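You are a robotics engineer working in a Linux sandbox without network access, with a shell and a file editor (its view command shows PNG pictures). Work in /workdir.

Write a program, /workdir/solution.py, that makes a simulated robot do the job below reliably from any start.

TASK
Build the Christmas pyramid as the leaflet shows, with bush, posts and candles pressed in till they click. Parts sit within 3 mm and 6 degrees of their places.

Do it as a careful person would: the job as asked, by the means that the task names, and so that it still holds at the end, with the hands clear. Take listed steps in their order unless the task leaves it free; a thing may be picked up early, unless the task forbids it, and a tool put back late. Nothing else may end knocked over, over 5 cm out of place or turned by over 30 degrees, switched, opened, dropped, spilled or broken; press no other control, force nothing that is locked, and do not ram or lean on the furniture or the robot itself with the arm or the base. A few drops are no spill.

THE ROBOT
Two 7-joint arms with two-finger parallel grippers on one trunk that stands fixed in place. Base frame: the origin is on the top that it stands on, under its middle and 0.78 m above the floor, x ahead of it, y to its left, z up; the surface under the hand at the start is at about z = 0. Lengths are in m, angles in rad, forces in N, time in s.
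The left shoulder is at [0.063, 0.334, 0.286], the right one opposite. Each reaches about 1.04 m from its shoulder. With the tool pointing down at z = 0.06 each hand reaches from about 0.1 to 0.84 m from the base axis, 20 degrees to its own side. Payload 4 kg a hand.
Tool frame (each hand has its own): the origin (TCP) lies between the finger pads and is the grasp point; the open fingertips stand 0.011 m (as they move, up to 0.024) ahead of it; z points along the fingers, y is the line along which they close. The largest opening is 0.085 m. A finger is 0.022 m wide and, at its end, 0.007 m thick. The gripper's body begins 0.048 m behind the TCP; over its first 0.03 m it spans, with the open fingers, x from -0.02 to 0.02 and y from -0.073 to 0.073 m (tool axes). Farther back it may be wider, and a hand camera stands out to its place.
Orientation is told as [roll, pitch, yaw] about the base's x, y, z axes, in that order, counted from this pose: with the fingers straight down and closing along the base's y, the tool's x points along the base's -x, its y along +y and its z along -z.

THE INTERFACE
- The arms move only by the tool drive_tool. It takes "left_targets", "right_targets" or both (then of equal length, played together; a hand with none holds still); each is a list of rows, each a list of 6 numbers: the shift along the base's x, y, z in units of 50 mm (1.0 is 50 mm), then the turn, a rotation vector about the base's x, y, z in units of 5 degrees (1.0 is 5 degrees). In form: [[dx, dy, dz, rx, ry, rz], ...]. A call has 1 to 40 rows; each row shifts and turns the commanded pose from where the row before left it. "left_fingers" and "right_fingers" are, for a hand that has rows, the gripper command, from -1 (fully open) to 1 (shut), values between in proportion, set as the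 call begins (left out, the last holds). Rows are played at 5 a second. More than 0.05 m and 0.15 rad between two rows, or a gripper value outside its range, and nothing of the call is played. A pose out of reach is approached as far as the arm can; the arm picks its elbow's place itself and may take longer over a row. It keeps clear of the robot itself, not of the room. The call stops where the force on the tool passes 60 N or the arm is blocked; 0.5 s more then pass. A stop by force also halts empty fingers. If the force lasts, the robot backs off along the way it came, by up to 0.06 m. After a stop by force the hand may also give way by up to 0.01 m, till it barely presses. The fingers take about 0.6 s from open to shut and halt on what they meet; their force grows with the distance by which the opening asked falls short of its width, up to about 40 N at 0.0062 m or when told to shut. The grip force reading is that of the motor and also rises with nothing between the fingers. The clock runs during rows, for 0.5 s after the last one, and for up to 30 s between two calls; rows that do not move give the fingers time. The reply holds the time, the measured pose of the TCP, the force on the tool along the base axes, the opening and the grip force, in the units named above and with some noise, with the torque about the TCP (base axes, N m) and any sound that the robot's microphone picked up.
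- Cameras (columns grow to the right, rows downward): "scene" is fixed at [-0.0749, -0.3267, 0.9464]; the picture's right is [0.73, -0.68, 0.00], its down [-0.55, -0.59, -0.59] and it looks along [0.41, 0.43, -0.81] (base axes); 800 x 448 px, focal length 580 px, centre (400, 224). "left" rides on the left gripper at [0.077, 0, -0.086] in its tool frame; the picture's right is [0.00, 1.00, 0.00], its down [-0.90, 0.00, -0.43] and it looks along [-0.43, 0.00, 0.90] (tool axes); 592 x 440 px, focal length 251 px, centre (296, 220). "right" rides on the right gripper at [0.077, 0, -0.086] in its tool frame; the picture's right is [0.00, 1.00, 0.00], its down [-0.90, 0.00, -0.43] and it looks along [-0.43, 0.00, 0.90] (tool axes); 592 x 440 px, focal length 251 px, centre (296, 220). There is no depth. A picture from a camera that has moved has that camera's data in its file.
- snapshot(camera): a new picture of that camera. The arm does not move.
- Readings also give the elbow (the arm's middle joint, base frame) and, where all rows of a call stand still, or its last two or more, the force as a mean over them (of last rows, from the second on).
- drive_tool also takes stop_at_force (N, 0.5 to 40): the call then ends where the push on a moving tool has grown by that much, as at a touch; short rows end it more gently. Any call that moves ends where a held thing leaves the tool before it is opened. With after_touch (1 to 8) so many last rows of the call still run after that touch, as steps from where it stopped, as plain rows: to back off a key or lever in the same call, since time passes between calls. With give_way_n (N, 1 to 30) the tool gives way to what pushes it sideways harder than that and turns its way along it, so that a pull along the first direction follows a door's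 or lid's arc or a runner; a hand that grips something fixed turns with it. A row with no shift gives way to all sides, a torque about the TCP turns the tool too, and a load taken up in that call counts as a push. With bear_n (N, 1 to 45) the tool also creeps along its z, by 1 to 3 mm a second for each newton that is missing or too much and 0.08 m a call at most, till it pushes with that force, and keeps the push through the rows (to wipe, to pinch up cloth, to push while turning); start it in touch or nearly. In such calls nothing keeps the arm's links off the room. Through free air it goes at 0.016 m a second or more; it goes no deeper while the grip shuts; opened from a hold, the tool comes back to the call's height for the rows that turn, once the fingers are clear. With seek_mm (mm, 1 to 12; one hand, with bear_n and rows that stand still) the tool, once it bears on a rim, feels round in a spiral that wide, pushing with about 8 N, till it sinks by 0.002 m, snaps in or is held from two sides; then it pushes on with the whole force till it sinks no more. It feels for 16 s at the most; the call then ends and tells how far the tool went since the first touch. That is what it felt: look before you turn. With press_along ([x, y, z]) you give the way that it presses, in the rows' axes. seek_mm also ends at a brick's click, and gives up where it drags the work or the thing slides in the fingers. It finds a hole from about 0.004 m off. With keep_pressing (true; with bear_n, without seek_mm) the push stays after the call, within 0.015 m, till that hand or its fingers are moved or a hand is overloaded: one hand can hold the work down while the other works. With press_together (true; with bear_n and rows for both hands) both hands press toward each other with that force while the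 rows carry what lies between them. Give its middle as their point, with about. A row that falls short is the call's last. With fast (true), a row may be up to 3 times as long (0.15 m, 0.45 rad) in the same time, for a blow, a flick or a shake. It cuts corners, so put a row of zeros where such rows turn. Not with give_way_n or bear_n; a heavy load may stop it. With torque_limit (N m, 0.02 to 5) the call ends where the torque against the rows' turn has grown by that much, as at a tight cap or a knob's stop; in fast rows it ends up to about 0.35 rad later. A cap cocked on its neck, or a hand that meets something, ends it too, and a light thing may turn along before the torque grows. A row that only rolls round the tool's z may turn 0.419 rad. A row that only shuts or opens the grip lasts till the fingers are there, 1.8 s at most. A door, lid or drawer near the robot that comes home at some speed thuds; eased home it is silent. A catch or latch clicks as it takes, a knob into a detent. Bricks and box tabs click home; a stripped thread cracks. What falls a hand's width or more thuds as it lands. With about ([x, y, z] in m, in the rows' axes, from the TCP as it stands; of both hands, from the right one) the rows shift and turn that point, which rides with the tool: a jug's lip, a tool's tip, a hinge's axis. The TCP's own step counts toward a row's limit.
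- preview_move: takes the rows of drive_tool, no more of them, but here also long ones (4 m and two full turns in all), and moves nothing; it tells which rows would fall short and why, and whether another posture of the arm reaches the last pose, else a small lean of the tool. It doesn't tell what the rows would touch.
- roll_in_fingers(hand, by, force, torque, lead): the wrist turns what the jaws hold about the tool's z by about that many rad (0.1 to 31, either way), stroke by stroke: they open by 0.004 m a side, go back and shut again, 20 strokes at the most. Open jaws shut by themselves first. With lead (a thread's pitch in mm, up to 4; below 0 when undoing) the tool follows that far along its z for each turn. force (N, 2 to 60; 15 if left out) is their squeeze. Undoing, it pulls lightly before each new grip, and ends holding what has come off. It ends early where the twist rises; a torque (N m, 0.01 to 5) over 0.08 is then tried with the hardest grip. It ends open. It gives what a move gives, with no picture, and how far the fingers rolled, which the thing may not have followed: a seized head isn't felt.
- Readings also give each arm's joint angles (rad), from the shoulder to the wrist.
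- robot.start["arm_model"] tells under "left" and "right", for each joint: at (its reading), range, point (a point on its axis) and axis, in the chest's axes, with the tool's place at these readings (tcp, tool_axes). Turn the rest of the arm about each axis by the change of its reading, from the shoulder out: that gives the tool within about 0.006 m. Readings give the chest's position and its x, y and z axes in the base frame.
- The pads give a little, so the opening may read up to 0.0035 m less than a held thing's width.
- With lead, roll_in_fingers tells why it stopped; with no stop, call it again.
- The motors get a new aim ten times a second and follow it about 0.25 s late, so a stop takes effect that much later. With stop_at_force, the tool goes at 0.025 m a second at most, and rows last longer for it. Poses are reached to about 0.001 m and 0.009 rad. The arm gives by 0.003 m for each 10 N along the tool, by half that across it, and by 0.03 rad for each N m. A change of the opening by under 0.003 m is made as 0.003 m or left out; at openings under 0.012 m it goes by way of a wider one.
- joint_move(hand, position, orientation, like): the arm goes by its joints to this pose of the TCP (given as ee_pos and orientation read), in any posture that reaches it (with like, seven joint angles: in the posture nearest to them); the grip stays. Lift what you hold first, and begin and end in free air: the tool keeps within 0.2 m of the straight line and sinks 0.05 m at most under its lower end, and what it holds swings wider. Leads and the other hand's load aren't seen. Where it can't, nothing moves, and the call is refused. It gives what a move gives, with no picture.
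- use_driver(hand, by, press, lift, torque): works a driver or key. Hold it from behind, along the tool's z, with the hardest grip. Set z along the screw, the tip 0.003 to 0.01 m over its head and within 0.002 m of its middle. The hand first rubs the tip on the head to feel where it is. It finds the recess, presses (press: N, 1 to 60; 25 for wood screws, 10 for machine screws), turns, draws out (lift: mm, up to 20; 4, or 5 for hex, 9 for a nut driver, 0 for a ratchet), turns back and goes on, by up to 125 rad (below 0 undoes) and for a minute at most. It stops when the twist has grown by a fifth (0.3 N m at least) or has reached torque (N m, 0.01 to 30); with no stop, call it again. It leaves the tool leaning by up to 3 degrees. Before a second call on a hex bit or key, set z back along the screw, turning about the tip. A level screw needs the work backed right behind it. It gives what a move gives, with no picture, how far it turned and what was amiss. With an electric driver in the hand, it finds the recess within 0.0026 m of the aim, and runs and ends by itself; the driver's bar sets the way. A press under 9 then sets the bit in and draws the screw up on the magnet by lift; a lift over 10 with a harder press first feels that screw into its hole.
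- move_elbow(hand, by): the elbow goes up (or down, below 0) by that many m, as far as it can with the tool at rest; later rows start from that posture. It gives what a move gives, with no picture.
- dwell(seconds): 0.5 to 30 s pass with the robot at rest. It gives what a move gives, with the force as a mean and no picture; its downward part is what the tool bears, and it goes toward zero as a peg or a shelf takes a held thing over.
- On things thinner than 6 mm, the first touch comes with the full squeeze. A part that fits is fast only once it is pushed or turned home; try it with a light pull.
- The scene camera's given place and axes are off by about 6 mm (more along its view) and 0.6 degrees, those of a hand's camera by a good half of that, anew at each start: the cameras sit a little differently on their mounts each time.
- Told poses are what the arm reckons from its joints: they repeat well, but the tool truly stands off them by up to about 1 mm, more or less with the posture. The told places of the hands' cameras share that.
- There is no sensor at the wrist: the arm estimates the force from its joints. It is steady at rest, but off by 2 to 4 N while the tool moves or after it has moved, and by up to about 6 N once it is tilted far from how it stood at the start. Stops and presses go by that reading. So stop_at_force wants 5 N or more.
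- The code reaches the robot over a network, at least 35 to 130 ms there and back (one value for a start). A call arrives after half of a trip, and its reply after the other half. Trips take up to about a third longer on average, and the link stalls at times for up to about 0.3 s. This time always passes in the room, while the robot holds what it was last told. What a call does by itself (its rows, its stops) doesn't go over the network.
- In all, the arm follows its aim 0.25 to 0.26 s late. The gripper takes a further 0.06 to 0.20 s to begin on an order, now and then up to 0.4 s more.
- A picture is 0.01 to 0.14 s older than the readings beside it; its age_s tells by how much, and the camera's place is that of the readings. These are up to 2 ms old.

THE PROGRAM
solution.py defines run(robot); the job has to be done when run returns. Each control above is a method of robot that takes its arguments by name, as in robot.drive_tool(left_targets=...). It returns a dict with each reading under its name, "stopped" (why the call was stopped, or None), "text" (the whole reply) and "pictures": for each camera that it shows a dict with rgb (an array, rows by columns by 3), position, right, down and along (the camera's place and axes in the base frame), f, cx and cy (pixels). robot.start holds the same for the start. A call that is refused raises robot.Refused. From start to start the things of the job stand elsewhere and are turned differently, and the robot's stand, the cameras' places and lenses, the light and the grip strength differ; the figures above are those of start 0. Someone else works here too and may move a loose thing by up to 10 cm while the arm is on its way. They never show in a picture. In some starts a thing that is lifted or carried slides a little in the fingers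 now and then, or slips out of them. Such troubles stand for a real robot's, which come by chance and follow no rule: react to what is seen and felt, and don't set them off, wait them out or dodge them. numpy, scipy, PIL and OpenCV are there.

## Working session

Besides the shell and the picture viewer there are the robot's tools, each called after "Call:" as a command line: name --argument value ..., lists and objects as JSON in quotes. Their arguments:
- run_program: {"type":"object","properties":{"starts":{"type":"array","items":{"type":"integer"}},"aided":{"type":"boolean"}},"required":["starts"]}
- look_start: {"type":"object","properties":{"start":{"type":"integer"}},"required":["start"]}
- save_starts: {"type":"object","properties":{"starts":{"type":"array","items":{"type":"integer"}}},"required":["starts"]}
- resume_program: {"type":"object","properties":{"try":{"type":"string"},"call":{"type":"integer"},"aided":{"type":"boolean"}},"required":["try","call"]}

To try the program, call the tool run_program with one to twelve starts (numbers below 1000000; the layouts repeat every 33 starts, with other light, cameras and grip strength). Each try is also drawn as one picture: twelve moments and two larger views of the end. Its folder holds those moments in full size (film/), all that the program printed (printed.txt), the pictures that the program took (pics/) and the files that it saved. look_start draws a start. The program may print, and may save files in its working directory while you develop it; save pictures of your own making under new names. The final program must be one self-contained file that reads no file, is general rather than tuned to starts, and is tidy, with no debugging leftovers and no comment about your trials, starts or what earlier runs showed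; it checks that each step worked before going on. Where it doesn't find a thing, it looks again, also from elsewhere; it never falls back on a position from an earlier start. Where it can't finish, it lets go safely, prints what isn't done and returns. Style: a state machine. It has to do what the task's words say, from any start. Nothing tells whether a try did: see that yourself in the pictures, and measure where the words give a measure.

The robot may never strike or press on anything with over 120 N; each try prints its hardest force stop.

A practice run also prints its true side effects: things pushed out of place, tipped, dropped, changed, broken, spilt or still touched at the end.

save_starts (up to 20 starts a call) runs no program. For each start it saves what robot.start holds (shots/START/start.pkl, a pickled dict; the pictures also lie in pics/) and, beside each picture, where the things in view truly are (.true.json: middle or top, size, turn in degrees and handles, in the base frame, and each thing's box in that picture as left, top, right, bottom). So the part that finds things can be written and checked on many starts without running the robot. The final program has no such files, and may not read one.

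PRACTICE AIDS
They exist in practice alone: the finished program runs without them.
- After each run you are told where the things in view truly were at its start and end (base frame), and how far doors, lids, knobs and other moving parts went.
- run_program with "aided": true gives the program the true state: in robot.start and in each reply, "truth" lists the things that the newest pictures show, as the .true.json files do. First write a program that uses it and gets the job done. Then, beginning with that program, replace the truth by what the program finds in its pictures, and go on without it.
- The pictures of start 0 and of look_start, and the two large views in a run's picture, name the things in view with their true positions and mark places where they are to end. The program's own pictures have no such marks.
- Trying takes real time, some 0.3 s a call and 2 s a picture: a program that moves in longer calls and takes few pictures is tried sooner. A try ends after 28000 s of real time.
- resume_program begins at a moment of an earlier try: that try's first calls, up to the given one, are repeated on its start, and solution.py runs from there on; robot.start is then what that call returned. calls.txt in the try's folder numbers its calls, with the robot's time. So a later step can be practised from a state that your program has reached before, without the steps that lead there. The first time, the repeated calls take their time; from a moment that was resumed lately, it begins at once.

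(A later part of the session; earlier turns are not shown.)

```bash
cd /workdir && cat src/60_hand.py src/65_world.py src/70_plan.py
```

```text
# ---------------------------------------------------------------- the arms

GIVE = 0.4 * MM     # by which an arm yields to each newton


class Failed(Exception):
    """Something did not go as planned; the state machine takes it from there."""


class NoWay(Failed):
    """A hand cannot get to a pose."""


def clicked(reply):
    return any(word in str(reply.get("heard")) for word in ("snap", "click"))


class Link:
    """The robot, with its newest readings."""

    def __init__(self, robot):
        self.robot, self.readings = robot, dict(robot.start)

    def call(self, control, **arguments):
        try:
            reply = getattr(self.robot, control)(**arguments)
        except self.robot.Refused as refusal:
            raise NoWay(f"{control} was refused: {refusal}") from refusal
        self.readings.update(reply)
        return reply


class Hand:
    """One arm with its gripper, its camera and the part that it holds."""

    def __init__(self, link, name):
        self.link, self.name, self.side = link, name, 1 if name == "left" else -1
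        self.arm = Kinematics(link.readings["arm_model"][name], np.array(link.readings["chest position"]))
        self.mount = Mount()
        self.load = self.grip = None

    def reading(self, key):
        return np.array(self.link.readings[f"{self.name}_{key}"], float)

    @property
    def tool(self):
        return pose(self.reading("ee_pos"), Rotation.from_euler("xyz", self.reading("orientation")).as_matrix() @ DOWN)

    @property
    def joints(self):
        return self.reading("joint angles")

    @property
    def opening(self):
        return float(self.reading("grip_width"))

    @property
    def held(self):
        """The pose of the part in the fingers."""
        return self.tool @ self.grip

    def call(self, control, **arguments):
        reply = self.link.call(control, **arguments)
        if self.load:
            self.load.place = self.held
            if self.opening < 2 * MM:
                raise Failed(f"the {self.load.kind.name} slipped out")
        return reply

    def drive(self, rows, **options):
        return self.call("drive_tool", **{f"{self.name}_targets": np.array(rows, float).tolist()}, **options)

    def step(self, shift, spin=(0, 0, 0), speed=0.12, **options):
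        """Shifts and turns the tool in a straight line."""
        count = max(np.linalg.norm(shift) / (0.2 * speed), np.linalg.norm(spin) / 0.1)
        count = min(39, max(1, math.ceil(count)))
        row = np.r_[np.divide(shift, 0.05), np.divide(spin, 5 * DEG)] / count
        return self.drive([row] * count + [np.zeros(6)], **options)

    def move(self, goal, speed=0.12):
        for _ in range(2):
            now = self.tool
            stopped = self.step(goal[:3, 3] - now[:3, 3], rotvec(goal @ inverse(now)), speed)["stopped"]
            if stopped or gap(self.tool, goal)[0] < 1.5 * MM:
                break
        self.expect(goal)

    def press(self, force, direction):
        """Bears on what the tool touches; tells whether a click was heard."""
        return clicked(self.drive([np.zeros(6)] * 5, bear_n=force, press_along=direction.tolist()))

    def ease(self, direction, idle):
        """Takes back a push, given the force reading of the free hand."""
        for _ in range(3):
            push = (idle - self.reading("wrist_force")) @ direction
            if push < 4:
                break
            self.step(-direction * push * GIVE, speed=0.05)

    def move_joints(self, goal, joints):
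        self.call("joint_move", hand=self.name, position=goal[:3, 3].tolist(), like=joints.tolist(),
                  orientation=Rotation.from_matrix(goal[:3, :3] @ DOWN).as_euler("xyz").tolist())
        self.expect(goal)

    def expect(self, goal):
        distance, angle = gap(self.tool, goal)
        if distance > 4 * MM or angle > 2.5 * DEG:
            raise NoWay(f"the {self.name} hand ended {distance / MM:.0f} mm and {angle / DEG:.0f} degrees short")

    def set_opening(self, opening):
        command = float(np.clip(1 - 2 * opening / WIDEST, -1, 1))
        return self.drive([np.zeros(6)] * 3, **{f"{self.name}_fingers": command})

    def look(self):
        return View(self.link.call("snapshot", camera=self.name)["pictures"][self.name], self.mount, self.opening)


# ---------------------------------------------------------------- what stands where

@dataclass(eq=False)
class Thing:
    kind: Kind
    place: np.ndarray
    parent: "Thing" = None      # what it has been fitted to
    seat: int = None

    @property
    def body(self):
        return self.kind.shape, self.place

    @property
    def middle(self):
        return carry(self.place, self.kind.shape.middle)


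def block(x0, x1, y0, y1, height, place=None):
    """A keep-out zone on the table; sizes in m."""
    return Shape([Prism("pad", np.array(rect(x0, x1, y0, y1)) / MM, -50, height / MM)], 200), pose() if place is None else place


def segment_distance(points, a, b):
    share = np.clip((points - a) @ (b - a) / ((b - a) @ (b - a)), 0, 1)
    return np.linalg.norm(points - a - np.outer(share, b - a), axis=1)


class World:
    """The parts, and the zones that the hands keep out of."""

    FAR = 0.04

    def __init__(self, hands):
        self.hands, self.things, self.stands = hands, [], []
        self.mat = None
        self.zones = [block(-0.2, 1.0, -0.9, 0.9, 0.19), block(0.58, 1.0, -0.5, 0.5, 0.28)]

    def furnish(self, mat, foot):
        """Replaces the blanket zones by the leaflet behind the mat and the clutter beside it."""
        self.mat = mat
        corners = carry(mat[1], mat[0].solids[0].outline)
        (_, right, _), (back, _, _) = corners.min(0), corners.max(0)
        leaflet = Shape([Prism("pad", [(0, -50), (300, -50), (300, 275), (150, 275), (0, 10)], -185, 185,
                               pose(rotation=np.array([X, Z, -Y]).T))], 200)
        self.zones = [(leaflet, pose((back, foot[1, 3], 0))),
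                      block(0.44, 0.9, right - 0.6, right - 0.025, 0.075), block(0.1, 0.9, right - 0.6, right - 0.13, 0.16),
                      block(0.1, 0.44, right - 0.6, right - 0.035, 0.055)]

    def all(self, kind):
        return [t for t in self.things if t.kind is kind]

    def bodies(self, *skipped):
        return [t.body for t in self.things if t not in skipped] + self.stands

    def shift(self, thing, place):
        """Moves a thing together with all that has been fitted to it."""
        for child in self.things:
            if child.parent is thing:
                self.shift(child, place @ inverse(thing.place) @ child.place)
        thing.place = place

    def floor(self, point):
        slab, place = self.mat
        return place[2, 3] if slab.distance(carry(inverse(place), [(point[0], point[1], 0)]))[0] < 0 else 0.0

    def height(self, shape, place):
        """How far a shape stays over the table and the mat."""
        points = carry(place, shape.skin)
        if self.mat is None or points[:, 2].min() > self.FAR:
            return points[:, 2].min()
        return min(points[:, 2].min(), self.mat[0].distance(carry(inverse(self.mat[1]), points)).min())

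    def clearance(self, shape, place, hand, skipped=()):
        """How near a shape comes to the things, the zones and the robot, up to FAR."""
        points, back, least = carry(place, shape.skin), inverse(place), self.FAR
        low, high = points.min(0) - least, points.max(0) + least
        for other, where in self.bodies(*skipped):
            centre = carry(where, other.middle)
            if np.all(centre + other.radius > low) and np.all(centre - other.radius < high):
                skin = carry(where, other.skin)
                skin = skin[((skin > low) & (skin < high)).all(1)]
                if len(skin):
                    least = min(least, shape.distance(carry(back, skin)).min())
        for zone, where in self.zones:
            least = min(least, zone.distance(carry(inverse(where), points)).min())
        links = [((0, 0, 0), (0, 0, 0.13), 0.075), ((0, 0, 0.13), (-0.07, 0, 0.9), 0.04)]
        for other in self.hands:
            shoulder = other.arm.shoulder
            links.append((shoulder * (1, 1, 0), shoulder, 0.062))
            if other is not hand:
                elbow, wrist, tool = other.arm.forward(other.joints)
                links += [(shoulder, elbow, 0.075), (elbow, wrist, 0.075), (wrist, tool[:3, 3], 0.1)]
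        return min(least, *(segment_distance(points, np.array(a), np.array(b)).min() - r for a, b, r in links))

    def room(self, hand, tool):
        """The least distance of a hand and its load, at this tool pose, from anything."""
        bodies = [(hand_shape(half_mm(hand.opening)), tool)]
        if hand.load:
            bodies.append((hand.load.kind.shape, tool @ hand.grip))
        return min(min(self.clearance(*body, hand, [hand.load]), self.height(*body)) for body in bodies)

    def passable(self, hand, start, goal, margin):
        count = 2 + int(gap(start, goal)[0] / 0.025)
        return all(self.room(hand, between(start, goal, share)) > margin for share in np.linspace(0, 1, count)[1:])


def travel(world, hand, goal):
    """Takes a hand to a tool pose: up as little as needed, across by its joints, and down."""
    start, rises = hand.tool, (0, 0.03, 0.06, 0.1, 0.15, 0.21, 0.28)
    final = hand.arm.best(goal)[0]

    def ends(tool, like):
        for rise in rises:
            raised = shifted(tool, rise * Z)
            joints = hand.arm.nearest(raised, like)
            if joints is None or rise and not world.passable(hand, tool, raised, 2 * MM):
                return
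            if world.room(hand, raised) > 0.02:
                yield rise, raised, joints

    routes = sorted(itertools.product(ends(start, hand.joints), ends(goal, final)), key=lambda r: r[0][0] + r[1][0])
    for (rise, lifted, first), (drop, over, last) in routes:
        first = first if rise else hand.joints
        tools = [hand.arm.forward(first + share * (last - first))[2]
                 for share in steps(max(abs(last - first).max(), 4 * gap(lifted, over)[0]), 0.1)]
        if min(t[2, 3] for t in tools) < min(lifted[2, 3], over[2, 3]) - 0.035:
            continue
        if all(world.room(hand, tool) > 0.02 for tool in tools):
            if gap(hand.tool, lifted)[0] > 5 * MM:
                hand.move(lifted)
            hand.move_joints(over, last)
            if drop:
                hand.move(goal)
            return
    raise NoWay(f"the {hand.name} hand has no clear way")


def sees(hand, tool, points, blockers):
    """The share of the points that a hand's camera would have in plain view."""
    camera = tool @ LENS
    seen = carry(inverse(camera), points)
    plain = (abs(seen[:, 0]) < 1.0 * seen[:, 2]) & (abs(seen[:, 1]) < 0.78 * seen[:, 2])
    bodies = [(jaws_shape(half_mm(hand.opening)), tool), *blockers]
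    if hand.load:
        bodies.append((hand.load.kind.shape, tool @ hand.grip))
    for shape, place in bodies:
        back = inverse(place)
        if segment_distance(carry(place, [shape.middle]), camera[:3, 3], points.mean(0))[0] < shape.radius + 0.02:
            plain &= ~shape.hides(carry(back, points), carry(back, camera[:3, 3]))
    return plain.mean()


def viewpoints(world, hand, base, point, skipped, count):
    """Tool poses near a base pose that show a point from directions as different as may be."""
    points, blockers = point + 8 * MM * circle(6), world.bodies(hand.load, *skipped)
    like, choices = hand.arm.best(base)[0], []
    for rise, reach, way in itertools.product((0.02, 0.06), (0.05, 0.09), circle(8)):
        tool = shifted(base, rise * Z + reach * way)
        share = sees(hand, tool, points, blockers)
        if share > 0.6 and hand.arm.nearest(tool, like) is not None and world.room(hand, tool) > 0.012:
            eye = carry(tool, LENS[:3, 3]) - point
            choices.append((tool, unit(eye), share - 2.5 * np.linalg.norm(eye)))
    chosen, directions = [], [unit(carry(base, LENS[:3, 3]) - point)] if count == 1 else []
    while choices and len(chosen) < count:
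        tool, direction, _ = choices.pop(int(np.argmax(
            [merit + 1.5 * min([0.6] + [np.linalg.norm(look - d) for d in directions]) for _, look, merit in choices])))
        chosen.append(tool)
        directions.append(direction)
    return chosen


def go(world, hand, goal):
    """Moves a hand straight to a pose close by, and else travels there."""
    distance, angle = gap(hand.tool, goal)
    joints = hand.arm.nearest(goal, hand.joints)
    if distance < 0.2 and angle < 0.3 and joints is not None and world.passable(hand, hand.tool, goal, 4 * MM):
        hand.move(goal)
    else:
        travel(world, hand, goal)


# ---------------------------------------------------------------- the leaflet's steps, and ways to grip

@dataclass
class Step:
    kind: Kind
    parent: Kind
    seats: list         # poses in the parent's frame
    depth: float        # the way from the first touch to the seat
    clicks: bool = False


def seat(x, y, z, yaw=0.0):
    return pose(np.array([x, y, z]) * MM, turn(Z * yaw))


STEPS = [
    Step(BUSH, FOOT, [seat(0, 0, 20)], 8 * MM, True),
    Step(SPINDLE, FOOT, [seat(0, 0, 23)], 20 * MM),
    Step(TURNTABLE, SPINDLE, [seat(0, 0, 25, math.pi)], 151 * MM),
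    Step(SPRUCE, TURNTABLE, [seat(*at, 6) for at in SPRUCE_RINGS], 6 * MM),
    Step(POST, FOOT, [seat(*at, 20) for at in POST_SOCKETS], 10 * MM, True),
    Step(BEAM, FOOT, [seat(0, 0, 152, math.pi / 2)], 47 * MM),
    Step(CANDLE, FOOT, [seat(*at, 20) for at in CANDLE_CUPS], 11 * MM, True),
    Step(HUB, SPINDLE, [seat(0, 0, 152.5)], 23.5 * MM),
    Step(VANE, HUB, [shifted(frame, 6 * MM * Z) for frame in VANE_SOCKETS], 12 * MM),
]


@dataclass(eq=False)
class Grasp:
    tool: np.ndarray    # in the part's frame
    point: np.ndarray
    width: float
    cost: float


def pinch(point, width, reach, pitches, cost=0.0, yaws=(0,), roll=0):
    """Grasps on a point of a part, with the fingertips `reach` mm beyond it."""
    point, grasps = np.array(point) * MM, []
    for yaw, pitch in itertools.product(yaws, pitches):
        rotation = turn(X * roll * DEG) @ tool_turn(yaw * DEG, pitch * DEG)
        tool = pose(point + (reach * MM - fingertip(width * MM)) * rotation[:, 2], rotation)
        grasps.append(Grasp(tool, point, width * MM, cost + abs(pitch) / 30))
    return grasps


SLANTS = (0, 12, -12, 25, -25, 40, -40, 55, -55)
GRASPS = {
    BUSH: pinch((0, 0, 17), 19.8, 6, (0,)) + pinch((0, 0, 19), 19.8, 3, SLANTS[1:], 0.5),
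    SPINDLE: pinch((0, 0, 120), 7.1, 15, SLANTS),
    TURNTABLE: pinch((0, 0, 21), 20, 4, (50, 58, -42), yaws=(0, 60)) + pinch((0, 0, 20), 20, 9, (0,), yaws=(0, 30, 60, 90)),
    SPRUCE: pinch((0, 0, 26), 22.4, 7, SLANTS),
    POST: pinch((0, 0, 100), 15, 15, (0,)) + pinch((0, 0, 105), 15, 8, SLANTS[1:], 0.5),
    BEAM: pinch((0, 0, 7), 26, 4, (0,)) + pinch((0, 0, 7), 26, 1.5, (0, 12, -12), 0.5)
    + pinch((30, 0, 7), 26, 4, (0,), 0.8, (0, 180)) + pinch((0, 0, 9), 26, 1.5, SLANTS[3:7], 0.5),
    CANDLE: pinch((0, 0, 45), 13.2, 15, (0,)) + pinch((0, 0, 48), 13.2, 6, SLANTS[1:], 0.5),
    HUB: pinch((0, 0, 28), 17.2, 7, (0,), yaws=(0, 30)) + pinch((0, 0, 30), 17.2, 4, SLANTS[1:5], 0.5),
    VANE: pinch((14, 0, 18.5), 7.9, 4, SLANTS[:5]) + pinch((14, 0, 18.5), 7.9, 1.5, SLANTS[:7], 0.4)
    + pinch((14, 0, 18.5), 7.9, 4, SLANTS[:5], 0.7, (180,)) + pinch((14, 0, 18.5), 7.9, 1.5, SLANTS[:7], 1.1, (180,))
    + pinch((19, 0, 18.5), 11.1, 3, SLANTS[:5], 0, (0, 180), 90) + pinch((19, 0, 18.5), 7.9, 3, SLANTS[:5], 0, (0, 180), 180),
}


@dataclass(order=True)
class Stance:
    """One way for a hand to stand at a part."""
    cost: float
    opening: float      # zero until the room round it has been judged
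    thing: Thing = field(compare=False)
    seat: int = field(compare=False)
    place: np.ndarray = field(compare=False)
    tool: np.ndarray = field(compare=False)


@dataclass
class Plan:
    hand: Hand
    grasp: Grasp
    take: Stance
    put: Stance         # without a seat where the part is only set down to be gripped anew
    cost: float


BACK = 0.05


def backed(tool, distance=BACK):
    return tool @ pose(-distance * Z)


def likenesses(kind, place):
    return [place @ spin for spin in kind.turns()]


class Stances:
    """The stances for one hand and grasp, cheapest first, each judged only when its turn comes."""

    def __init__(self, world, hand, grasp, sites, rise, banned):
        self.world, self.hand, self.grasp, self.sites, self.rise, self.banned = world, hand, grasp, sites, rise, banned
        self.queue = None

    @property
    def bound(self):
        return 0.0 if self.queue is None else self.queue[0].cost if self.queue else math.inf

    @property
    def best(self):
        return self.queue[0] if self.queue and self.queue[0].opening else None

    def advance(self):
        if self.queue is None:
            self.queue = sorted(self.reachable())
            return
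        stance = heapq.heappop(self.queue)
        extra, stance.opening = min(self.openings(stance), default=(math.inf, 0.0))
        stance.cost += extra
        if stance.opening:
            heapq.heappush(self.queue, stance)

    def reachable(self):
        for thing, number, site, extra in self.sites:
            for place in likenesses(thing.kind, site):
                tool = place @ self.grasp.tool
                if tool[2, 2] < -0.35 and not any(h is self.hand and sum(gap(tool, t)) < 0.2 for h, t in self.banned):
                    joints, cost = self.hand.arm.best(tool)
                    if cost < 8:
                        cost += extra + 0.1 * abs(joints - self.hand.joints).max() + 0.8 * (1 + tool[2, 2])
                        yield Stance(cost, 0.0, thing, number, place, tool)

    def room(self, opening, tools, thing):
        shape, least = hand_shape(half_mm(opening)), math.inf
        for tool in tools:
            least = min(least, self.world.clearance(shape, tool, self.hand, [thing]))
            if least < 1.5 * MM or self.world.height(shape, tool) < 1.2 * MM:
                return 0.0
        return least

    def openings(self, stance):
        """The openings that have room at a stance, and what their nearness to other things costs."""
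        tool, arm = stance.tool, self.hand.arm
        least = self.room(self.grasp.width, [shifted(tool, s * self.rise * Z) for s in (0, 1, 0.3, 0.6)], stance.thing)
        joints = arm.best(tool)[0]
        if not least or any(arm.nearest(t, joints) is None for t in (backed(tool), shifted(tool, (self.rise + 0.04) * Z))):
            return
        for slack in (8 * MM, 5 * MM, 3 * MM):
            opening = self.grasp.width + 2 * slack
            room = min(least, self.room(opening, [backed(tool, d) for d in (0, 0.015, 0.03, BACK)], stance.thing))
            if room:
                yield 3 * max(0.0, 1 - room / 0.012) ** 2 + 60 * (8 * MM - slack), opening
            if room >= min(least, 0.008):
                return


def lift_of(kind):
    """How far a part is lifted straight up to clear its stand."""
    return 0.03 if kind in STANDS else 0.025


def plan_move(world, hands, takes, puts, rise, banned, limit=12.0):
    """The cheapest plan between sites, each of which is a thing, a seat's number, a pose and a cost."""
    kind = takes[0][0].kind
    ways = [(grasp.cost + extra, Stances(world, hand, grasp, takes, lift_of(kind), banned),
             Stances(world, hand, grasp, puts, rise, banned)) for grasp in GRASPS[kind] for extra, hand in hands]
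    while True:
        cost, take, put = min(((c + t.bound + p.bound, t, p) for c, t, p in ways), key=lambda way: way[0])
        if cost > limit:
            return None
        if take.best and put.best:
            return Plan(take.hand, take.grasp, take.best, put.best, cost)
        (take if not take.best and (put.best or take.bound <= put.bound) else put).advance()
```

```bash
cd /workdir && cat src/80_job.py dev/harness.py dev/off.py
```

```text
# ---------------------------------------------------------------- the job

class State(enum.Enum):
    SURVEY = enum.auto()
    FIND = enum.auto()
    CHOOSE = enum.auto()
    APPROACH = enum.auto()
    GRASP = enum.auto()
    ALIGN = enum.auto()
    INSERT = enum.auto()
    RELEASE = enum.auto()
    PRESS = enum.auto()
    FINISH = enum.auto()
    END = enum.auto()


SURVEY_SPOTS = [(0.23, 0.57, 0), (0.40, 0.52, 10), (0.40, 0.32, 10), (0.40, 0.10, 10), (0.25, 0.08, 0)]
FOUND = 0.42


def facing(point, rotation, distance):
    """The tool pose at which the camera has a point well in view."""
    return pose(point - rotation @ (LENS[:3, 3] + distance * unit((-0.17, 0, 1))), rotation)


def rotor_seat(kind):
    return next(step.seats[0] for step in STEPS if step.kind is kind)


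def level(vector):
    return vector * (1, 1, 0)


class Job:
    def __init__(self, robot):
        self.link = Link(robot)
        self.hands = [Hand(self.link, name) for name in HANDS]
        self.world = World(self.hands)
        self.active = self.foot = self.plan = self.step = None
        self.survey, self.views, self.banned = [], [], []

    def run(self, state=State.SURVEY):
        while state is not State.END:
            checkpoint(self, state)  #dev
            state = getattr(self, "on_" + state.name.lower())()

    # ------------------------------------------------------------ helpers

    def park(self, hand):
        travel(self.world, hand, pose((0.30, 0.63 * hand.side, 0.33), tool_turn(math.pi + 0.5 * hand.side)))

    def use(self, hand):
        """Makes room for a hand by parking the other."""
        if self.active is not hand:
            self.park(next(h for h in self.hands if h is not hand))
            self.active = hand

    def look_from(self, hand, tools):
        views = []
        for tool in tools:
            try:
                go(self.world, hand, tool)
            except NoWay as trouble:
                log('skipped view', trouble)  #dev
                continue
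            views.append(hand.look())
        return views

    def calibrate_camera(self, hand):
        point, tools = self.foot.middle, []
        heading = math.pi + 0.5 * math.atan2(*(point - hand.arm.shoulder)[1::-1])
        for yaw, pitch, roll in ((70, 0, 0), (40, 18, 0), (20, 0, 25), (0, -12, 0), (-20, 0, -22), (-50, 15, 0), (-80, 0, 0)):
            tool = facing(point, tool_turn(heading + hand.side * yaw * DEG, pitch * DEG, hand.side * roll * DEG), 0.35)
            if hand.arm.best(tool)[1] < 2 and self.world.room(hand, tool) > 0.01:
                tools.append(tool)
        views = self.look_from(hand, tools)
        self.foot.place = calibrate(hand.mount, views, FOOT.shape, self.foot.place)
        spots = carry(self.foot.place, 0.04 * circle(40) + 0.02 * Z)
        colours = np.concatenate([v.lookup(v.rgb, v.project(spots)) for v in views])
        hand.mount.cast[:2] = np.median(tones(colours), 0)[:2] - (0.365, 0.27)
        log('calibrated', hand.name, len(views), eul(hand.mount.error), eul(self.foot.place), hand.mount.cast, [refine(FOOT.shape, self.foot.place, [v], [.001] * 3 + [.001] * 3, slacks=(1, 1, .8)).score for v in views])  #dev

    def measure_grip(self, views):
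        """Fits the held part's pose in the fingers."""
        hand, grasp = self.plan.hand, self.plan.grasp
        view = views[-1]
        others = self.world.bodies(hand.load)
        spread = (1.0 * MM, 0.5 * MM, 0.5 * MM, 0.7 * DEG, 1.5 * DEG, 0.7 * DEG)
        fit = refine(hand.load.kind.shape, view.tool @ hand.grip, [view], spread, others, axes=view.tool[:3, :3], pivot=grasp.point)
        log('grip', fit.score, fit.count, eul(inverse(view.tool) @ fit.place @ inverse(hand.grip)), 'tip', (inverse(view.tool) @ fit.place - hand.grip)[:3, 3] * 1000)  #dev
        show('grip', view, [(hand.load.kind.shape, fit.place)], others)  #dev
        self.link.offset = inverse(view.tool) @ hand.tool  #dev
        hand.grip = inverse(hand.tool) @ fit.place
        hand.load.place = hand.held

    def refit(self, thing, views, starts, spread, pivot=None):
        others = self.world.bodies(thing, self.active.load)
        if self.active.load:
            others.append((self.active.load.kind.shape, self.active.grip, True))
        fit = max((refine(thing.kind.shape, start, views, spread, others, pivot=pivot) for start in starts), key=lambda f: f.score)
        log('refit', thing.kind.name, fit.score, fit.count, eul(fit.place), 'moved', eul(inverse(thing.place) @ fit.place), truth_of(self, Thing(thing.kind, fit.place)))  #dev
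        for v in views: show('refit', v, [(thing.kind.shape, fit.place)], others, carry(self.goal(), self.step.depth * Z))  #dev
        if fit.score > 0.3:
            self.world.shift(thing, fit.place)

    def measure_parent(self, views):
        """Fits the foot and what turns on it, up to the part that takes the present step's part."""
        world, parent, foot = self.world, self.step.parent, self.foot
        self.refit(foot, views, [foot.place], [2 * MM] * 2 + [0.7 * MM] + [0.05 * DEG] * 2 + [1.5 * DEG])
        if parent is SPINDLE or self.step.kind is BEAM:
            upright, pivot = foot.place @ seat(0, 0, 23), 0.01 * Z
            starts = [nudge(upright, np.r_[0, 0, 0, lean * DEG], carry(upright, pivot)) for lean in [0 * X, *circle(6)]]
            self.refit(world.all(SPINDLE)[0], views, starts, [0.3 * MM] * 3 + [0.6 * DEG] * 2 + [0.01 * DEG], pivot)
        elif parent is not FOOT:
            rotor, period = world.all(parent)[0], 2 * math.pi / parent.folds
            centre = carry(foot.place @ seat(0, 0, 23), rotor_seat(parent)[:3, 3])
            starts = [pose(centre, turn(Z * (yaw_of(rotor.place) + a))) for a in (steps(period, 12 * DEG) - 0.5) * period]
            self.refit(rotor, views, starts, [1 * MM] * 2 + [0.5 * MM] + [1 * DEG] * 2 + [8 * DEG])

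    def goal(self):
        """The seat's pose, turned as the plan has the part go in."""
        step, plan = self.step, self.plan
        place = self.world.all(step.parent)[0].place @ step.seats[plan.put.seat]
        if not step.kind.folds:
            return pose(place[:3, 3], swing(plan.put.place[:3, 2], place[:3, 2]) @ plan.put.place[:3, :3])
        return min(likenesses(step.kind, place), key=lambda p: gap(p, plan.put.place)[1])

    def steer(self, place):
        """Brings the held part's lower end to a pose more finely than the arm's own steps."""
        hand = self.plan.hand
        hand.move(place @ inverse(hand.grip), 0.06)
        tilt = np.zeros(3)
        for _ in range(3):
            miss = level(place[:3, 3] - hand.held[:3, 3])
            log('  miss', miss * 1000)  #dev
            if np.linalg.norm(miss) < 0.4 * MM:
                break
            lever = hand.held[2, 3] - hand.tool[2, 3]
            spin = np.cross(Z, miss) / lever
            if np.linalg.norm(miss) > 0.7 * MM or np.linalg.norm(tilt + spin) > 1.6 * DEG or abs(lever) > 0.07:
                hand.step(miss)
            else:
                hand.step(np.zeros(3), spin)
                tilt += spin

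    # ------------------------------------------------------------ states

    def on_survey(self):
        for hand in self.hands:
            self.use(hand)
            views = self.look_from(hand, [pose((x, y * hand.side, 0.3), tool_turn(math.pi, pitch * DEG))
                                          for x, y, pitch in SURVEY_SPOTS])
            self.survey += views
            if not self.foot:
                fit = search(FOOT, views, (0.2, 0.55, -0.3, 0.35), lambda point: 0.008)[0]
                self.foot = Thing(FOOT, min(likenesses(FOOT, fit.place), key=lambda p: abs(yaw_of(p))))
            self.calibrate_camera(hand)
        return State.FIND

    def on_find(self):
        world = self.world
        world.things = [self.foot]
        world.furnish(find_mat(self.survey, self.foot.place), self.foot.place)
        box = (0.03, 0.62, self.foot.place[1, 3] - 0.5, self.foot.place[1, 3] + 0.55)
        for kind in (TURNTABLE, HUB, BEAM, POST, SPINDLE, CANDLE, SPRUCE, VANE, BUSH, VANE_HOLDER):
            fits = search(stood(kind) if kind in STANDS else kind, self.survey, box, world.floor, world.bodies(), kind.count)
            log('found', kind.name, [f.score for f in fits[:kind.count + 1]], [eul(f.place) for f in fits[:kind.count]] if kind is not VANE_HOLDER else '')  #dev
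            for fit in fits[:kind.count]:
                if fit.score > FOUND:
                    world.things.append(Thing(kind, fit.place))
                    if kind in STANDS:
                        world.stands.append((Shape([STANDS[kind]]), fit.place))
        self.survey = []
        return State.CHOOSE

    def on_choose(self):
        world = self.world
        self.step = next((s for s in STEPS if sum(bool(t.parent) for t in world.all(s.kind)) < s.kind.count), None)
        if not self.step:
            return State.FINISH
        step = self.step
        parent, taken = world.all(step.parent)[0], [t.seat for t in world.all(step.kind) if t.parent]
        loose = [t for t in world.all(step.kind) if not t.parent]
        puts = [(loose[0], n, parent.place @ s, 0.0) for n, s in enumerate(step.seats) if n not in taken]
        hands = [(0.0 if h is self.active else 0.7, h) for h in self.hands]
        self.plan = plan_move(world, hands, [(t, None, t.place, 0.0) for t in loose], puts, step.depth + 0.01, self.banned)
        if not self.plan:
            raise Failed(f"no way to take a {step.kind.name} to its place")
        p = self.plan; log('PLAN', step.kind.name, p.hand.name, 'seat', p.put.seat, 'cost', p.cost, p.take.cost, p.put.cost, 'grasp', tooleul(p.grasp.tool), 'take', tooleul(p.take.tool), p.take.opening * 1000, 'put', tooleul(p.put.tool), p.put.opening * 1000)  #dev
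        return State.APPROACH

    def on_approach(self):
        world, plan = self.world, self.plan
        hand, thing = plan.hand, plan.take.thing
        self.use(hand)
        hand.set_opening(plan.take.opening)
        hover = backed(plan.take.tool)
        point = carry(plan.take.place, plan.grasp.point)
        self.views = self.look_from(hand, viewpoints(world, hand, hover, point, [thing], 1) + [hover])
        fit = locate(thing.kind, plan.take.place, self.views, world.floor, world.bodies(thing))
        log('close', fit.score, fit.count, eul(fit.place), 'moved', eul(inverse(plan.take.place) @ fit.place))  #dev
        for v in self.views: show('close', v, [(thing.kind.shape, fit.place)], world.bodies(thing))  #dev
        if fit.score < 0.35:
            near = search(thing.kind, self.views, (point[0] - 0.14, point[0] + 0.14, point[1] - 0.14, point[1] + 0.14), world.floor, world.bodies(thing))
            if not near or near[0].score < FOUND:
                raise Failed(f"the {thing.kind.name} is not where it was")
            thing.place = near[0].place
            return State.CHOOSE
        thing.place = fit.place
        if not thing.kind.folds:
            thing.place = pose(fit.place[:3, 3], swing(plan.take.place[:3, 2], fit.place[:3, 2]) @ plan.take.place[:3, :3])
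        return State.GRASP

    def on_grasp(self):
        plan = self.plan
        hand, thing, grasp = plan.hand, plan.take.thing, plan.grasp
        tool = thing.place @ grasp.tool
        hand.move(backed(tool, 0.03))
        hand.move(tool, 0.06)
        off = inverse(tool) @ hand.tool
        hand.set_opening(0)
        log('grasped', hand.opening * 1000, 'of', grasp.width * 1000, eul(off), hand.reading('wrist_force'))  #dev
        if abs(hand.opening - grasp.width + 1 * MM) > 3.5 * MM:
            raise Failed(f"the fingers missed the {thing.kind.name}")
        hand.load = thing
        hand.grip = inverse(grasp.tool @ pose(off[:3, 3] * (1, 0, 1), turn(rotvec(off) * Y)))
        self.measure_grip([hand.look()])  #dev
        hand.step(lift_of(thing.kind) * Z, speed=0.06)
        return State.ALIGN

    def on_align(self):
        world, plan, step = self.world, self.plan, self.step
        hand = plan.hand

        def above(height):
            return self.goal() @ pose((step.depth + height) * Z)

        hidden = step.kind in (TURNTABLE, BEAM, HUB)
        base = above(0.012) @ inverse(hand.grip)
        views = self.look_from(hand, viewpoints(world, hand, base, above(0)[:3, 3], world.all(step.parent) + world.all(BUSH) + world.all(SPINDLE) * hidden, 1 + hidden))
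        self.measure_grip(views)
        self.measure_parent(views)
        go(world, hand, above(0.012) @ inverse(hand.grip))
        if not hidden:
            hand.move(above(0.005) @ inverse(hand.grip))
            views.append(hand.look())
            self.measure_grip(views)
            self.measure_parent(views)
        return State.INSERT

    def probe(self, place):
        """Lowers the held part gently to a pose; tells how far it stayed above."""
        hand = self.plan.hand
        axis = place[:3, 2]
        way = (hand.held[:3, 3] - place[:3, 3]) @ axis
        reply = hand.step(-way * axis, speed=0.02)
        short = (hand.held[:3, 3] - place[:3, 3]) @ axis
        log('  probe', way * 1000, 'short', short * 1000, 'off', level(hand.held[:3, 3] - place[:3, 3]) * 1000, hand.reading('wrist_force'), reply.get('heard'))  #dev
        return short

    def seek(self, force, width):
        hand = self.plan.hand
        reply = hand.drive([np.zeros(6)] * 3, bear_n=force, seek_mm=width, press_along=(-self.goal()[:3, 2]).tolist())
        log('  seek', (hand.held[:3, 3] - self.goal()[:3, 3]) * 1000, reply['stopped'], reply.get('heard'), reply.get(f'the {hand.name} tool went since the first touch'))  #dev
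        return reply

    def on_insert(self):
        plan, step = self.plan, self.step
        hand, goal = plan.hand, self.goal()

        def at(height):
            return goal @ pose(height * Z)

        if step.kind is BEAM:
            spindle = self.world.all(SPINDLE)[0].place
            tip, shoulder = carry(spindle, 0.176 * Z), carry(spindle, 0.1525 * Z)
            self.steer(pose(tip + 0.004 * Z, goal[:3, :3]))
            self.probe(pose(tip - 0.008 * Z, goal[:3, :3]))
            self.steer(pose(shoulder + 0.003 * Z, goal[:3, :3]))
            self.probe(pose(shoulder - 0.003 * Z, goal[:3, :3]))
            self.steer(at(0.017))
            mouth = 0.015
        else:
            self.steer(at(step.depth + 0.003))
            mouth = step.depth
        if self.probe(at(mouth - 0.004)) > 1.8 * MM:
            self.seek(10, 3)
            if (hand.held[:3, 3] - goal[:3, 3]) @ goal[:3, 2] > mouth - 1.5 * MM:
                hand.look()  #dev
                raise Failed("not in")
        if step.kind is TURNTABLE:
            self.probe(at(0.131))
            self.steer(at(0.130))
            if self.probe(at(0.123)) > 1.8 * MM:
                self.seek(10, 3)
            hand.step(at(0.004)[:3, 3] - hand.held[:3, 3], speed=0.03, stop_at_force=10)
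            log('  slid', (hand.held[:3, 3] - goal[:3, 3]) * 1000, hand.link.readings['stopped'])  #dev
        self.probe(at(-0.0015))
        self.home = not step.clicks or hand.press(20, -goal[:3, 2])
        log('  pressed', self.home, (hand.held[:3, 3] - goal[:3, 3]) * 1000, hand.reading('wrist_force'))  #dev
        hand.ease(-goal[:3, 2], np.zeros(3))
        return State.RELEASE

    def on_release(self):
        world, plan, step = self.world, self.plan, self.step
        hand, thing = plan.hand, plan.take.thing
        hand.load = None
        reply = hand.set_opening(plan.put.opening)
        hand.move(backed(hand.tool), 0.06)
        thing.parent, thing.seat = world.all(step.parent)[0], plan.put.seat
        thing.place = thing.parent.place @ step.seats[thing.seat]
        views = [hand.look()]
        fit = refine(thing.kind.shape, thing.place, views, [1.5 * MM] * 3 + [2 * DEG] * 3, world.bodies(thing))
        log('placed', fit.score, fit.count, eul(inverse(thing.place) @ fit.place), reply.get('heard'), truth_of(self, thing))  #dev
        show('placed', views[0], [(thing.kind.shape, fit.place)], world.bodies(thing))  #dev
        self.seen = fit.place
        return State.CHOOSE if self.home else State.PRESS

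    def on_press(self):
        hand, thing = self.plan.hand, self.plan.take.thing
        height = thing.kind.shape.skin[:, 2].max()
        top = np.r_[carry(self.seen, height * Z)[:2], carry(thing.place, height * Z)[2]]
        touch = pose(top + fingertip(0) * Z, tool_turn(yaw_of(hand.tool @ pose(rotation=DOWN))))
        hand.move(shifted(touch, 0.02 * Z))
        hand.set_opening(0)
        hand.move(shifted(touch, 0.004 * Z), 0.04)
        idle = hand.reading("wrist_force")
        hand.step(-0.005 * Z, speed=0.02)
        for force in (15, 30, 45):
            done = hand.press(force, -Z)
            log('  top', force, done, (hand.tool[:3, 3] - touch[:3, 3]) * 1000, hand.reading('wrist_force'))  #dev
            if done:
                break
        hand.ease(-Z, idle)
        hand.move(shifted(touch, 0.03 * Z))
        return State.CHOOSE

    def on_finish(self):
        self.park(self.active)
        return State.END


def run(robot):
    Job(robot).run()


# ======== development harness
import glob, os, pickle, time, traceback
np.set_printoptions(precision=2, suppress=True, linewidth=250)
DEV = dict(calls=0, t=0, pics=0, t0=time.time())
def fmt(a):
    if isinstance(a, (float, np.floating)): return '%.2f' % a
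    if isinstance(a, np.ndarray): return '[' + ' '.join(('%.2f' if abs(a).max() < 3 else '%.1f') % x for x in a.ravel()) + ']'
    if isinstance(a, (list, tuple)): return '(' + ' '.join(map(fmt, a)) + ')'
    return str(a)
def log(*a):
    with open('log.txt', 'a') as f: f.write('%d/%d ' % (DEV['calls'], DEV['t']) + ' '.join(map(fmt, a)) + '\n')
def eul(T): return np.r_[T[:3, 3] * 1000, Rotation.from_matrix(T[:3, :3]).as_euler('xyz') / DEG]
def tooleul(T): return np.r_[T[:3, 3] * 1000, Rotation.from_matrix(T[:3, :3] @ DOWN).as_euler('xyz') / DEG].round().astype(int).tolist()
def show(tag, v, items, others=(), c=None, size=360):
    sh, T = items[-1]; half = max(0.035, min(sh.radius * 1.15, 0.09)) if c is None else 0.045
    c = carry(T, sh.middle) if c is None else c
    uv = v.project(c); s = size / (2 * half * v.focal / max(0.03, carry(inverse(v.camera), c)[2])); org = uv - size / 2 / s
    im = cv2.warpAffine(v.rgb, np.array([[s, 0, -s * org[0]], [0, s, -s * org[1]]]), (size, size), flags=cv2.INTER_CUBIC)
    for sh, T in items:
        for q in (v.project(carry(T, v.contour(sh, T, [o for o in others if o[0] is not sh or o[1] is not T])[0])) - org) * s:
            if 0 < q.min() and q.max() < size: cv2.circle(im, tuple((q * 8).round().astype(int)), 6, (0, 255, 255), -1, cv2.LINE_AA, 3)
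    DEV['pics'] += 1; name = '%04d_%03d_%s' % (DEV['calls'], DEV['pics'] % 1000, tag)
    cv2.putText(im, name, (3, 12), 0, 0.45, (255, 255, 0), 1)
    os.makedirs('o', exist_ok=True); cv2.imwrite('o/' + name + '.jpg', im[..., ::-1])
def truth_of(job, thing):
    T = [t for t in job.link.readings.get('truth') or [] if thing.kind.name in t['name']]
    if not T or thing.kind.name == 'vane holder': return ''
    t = min(T, key=lambda t: np.linalg.norm(thing.middle - t['centre']))
    return ('truth', (t['centre'] - thing.middle) * 1000, t['yaw'], t['tilt'])
def named():
    d = {k: v for k, v in globals().items() if isinstance(v, Kind)}
    d.update({k + '.shape': v.shape for k, v in list(d.items())})
    d.update({'step%d' % i: s for i, s in enumerate(STEPS)})
    d.update({k: v for k, v in globals().items() if isinstance(v, type) and v.__module__ == Kind.__module__})
    d.update({'State.' + s.name: s for s in State})
    return d
def checkpoint(job, state):
    if state.name not in ('CHOOSE', 'INSERT', 'ALIGN', 'FIND') or DEV.get('last') == DEV['calls']: return
    DEV['last'] = DEV['calls']
    ids = {id(v): k for k, v in named().items()}; ids[id(job.link)] = 'link'
    class P(pickle.Pickler):
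        def persistent_id(s, o): return ids.get(id(o))
        def reducer_override(s, o):
            if id(type(o)) in ids and not isinstance(o, (type, enum.Enum)): return object.__new__, (type(o),), o.__dict__
            return NotImplemented
    os.makedirs('ck', exist_ok=True); views, job.views = job.views, []
    with open('ck/%d.pkl' % DEV['calls'], 'wb') as f: job.saved = {k: v for k, v in job.link.readings.items() if k != 'pictures'}; P(f).dump((job, state))
    job.views = views
    r = job.link.readings
    with open('ck/index.txt', 'a') as f: f.write(' '.join(map(str, [DEV['calls'], r['t'], *r['left_joint angles'], *r['right_joint angles']])) + '\n')
    log('--', state.name, 'cpu %.0f real %.0f' % (time.process_time(), time.time() - DEV['t0']))
    if state.name == 'CHOOSE' and sum(bool(t.parent) for t in job.world.things) >= STOP: raise Stop()
class Stop(BaseException): pass
def restore(path, link):
    d = named(); d['link'] = link
    class U(pickle.Unpickler):
        def persistent_load(s, k): return d.get(k, Link)
    return U(open(path, 'rb')).load()
_call = Link.call
def call(self, control, **a):
    try: r = _call(self, control, **a)
    except Failed as e: log('REFUSED', e); raise
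    DEV['calls'] += 1; DEV['t'] = self.readings['t']
    if r.get('stopped') or r.get('heard'): log('  !', control, r.get('stopped'), r.get('heard'))
    return r
Link.call = call
def run(robot):
    try:
        if robot.start['t'] > 0:
            r = robot.start; key = np.r_[r['t'], r['left_joint angles'], r['right_joint angles']]
            found = [(np.abs((row[1:] - key) * np.r_[0.01, np.ones(14)]).sum(), os.path.dirname(f), int(row[0])) for f in glob.glob('/workdir/runs/*/ck/index.txt') for row in np.loadtxt(f, ndmin=2)]
            d, folder, n = min(found); log('resume', d * 1000, folder, n)
            link = Link(robot); job, state = restore('%s/%d.pkl' % (folder, n), link); DEV['calls'] = n
            if 'experiment' in globals(): return experiment(job, state)
            job.run(state)
        else: Job(robot).run()
    except Stop: pass
    except Exception:
        log(traceback.format_exc()); print(traceback.format_exc()[-300:])
    print('cpu %.0f real %.0f' % (time.process_time(), time.time() - DEV['t0']))
# offline: load the dev build and a checkpoint.  from dev.off import *
import sys,os
sys.argv=sys.argv
exec(compile(open('/workdir/solution.py').read(),'solution.py','exec'))
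exec(open('/workdir/dev/fake.py').read())
def log(*a): print(' '.join(map(fmt,a)))
def ck(run,n):
    start=int(run.split('start')[1])%33; f=Fake(start); link=Link(f)
    job,state=restore(f'/workdir/runs/{run}/ck/{n}.pkl',link)
    if hasattr(job,'saved'): f.r.update(job.saved)
    else:
        row=[r for r in np.loadtxt(f'/workdir/runs/{run}/ck/index.txt',ndmin=2) if r[0]==n][0]
        for h,q in zip(job.hands,(row[2:9],row[9:16])): f.put(h.name,h.arm.forward(q)[2],q)
    link.readings.update(f.r); return job,state
import json
def pic(run,name):
    p=json.load(open(f'/workdir/runs/{run}/pics/{name}.json')); p['rgb']=cv2.imread(f'/workdir/runs/{run}/pics/{name}.png')[...,::-1].copy(); return p
def mont(ims,cols,out='/workdir/v/a.jpg'):
    ims=list(ims)
    while len(ims)%cols: ims.append(ims[0]*0)
    cv2.imwrite(out,np.vstack([np.hstack(ims[i:i+cols]) for i in range(0,len(ims),cols)])[...,::-1])
def zoom(v,items,c,half,size=300,others=()):
    uv=v.project(c); s=size/(2*half*v.focal/carry(inverse(v.camera),c)[2]); org=uv-size/2/s
    im=cv2.warpAffine(v.rgb,np.array([[s,0,-s*org[0]],[0,s,-s*org[1]]]),(size,size),flags=cv2.INTER_CUBIC)
    for sh,T in items:
        for q in (v.project(carry(T,v.contour(sh,T,others)[0]))-org)*s: cv2.circle(im,tuple((q*8).round().astype(int)),6,(0,255,255),-1,cv2.LINE_AA,3)
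    return im
```

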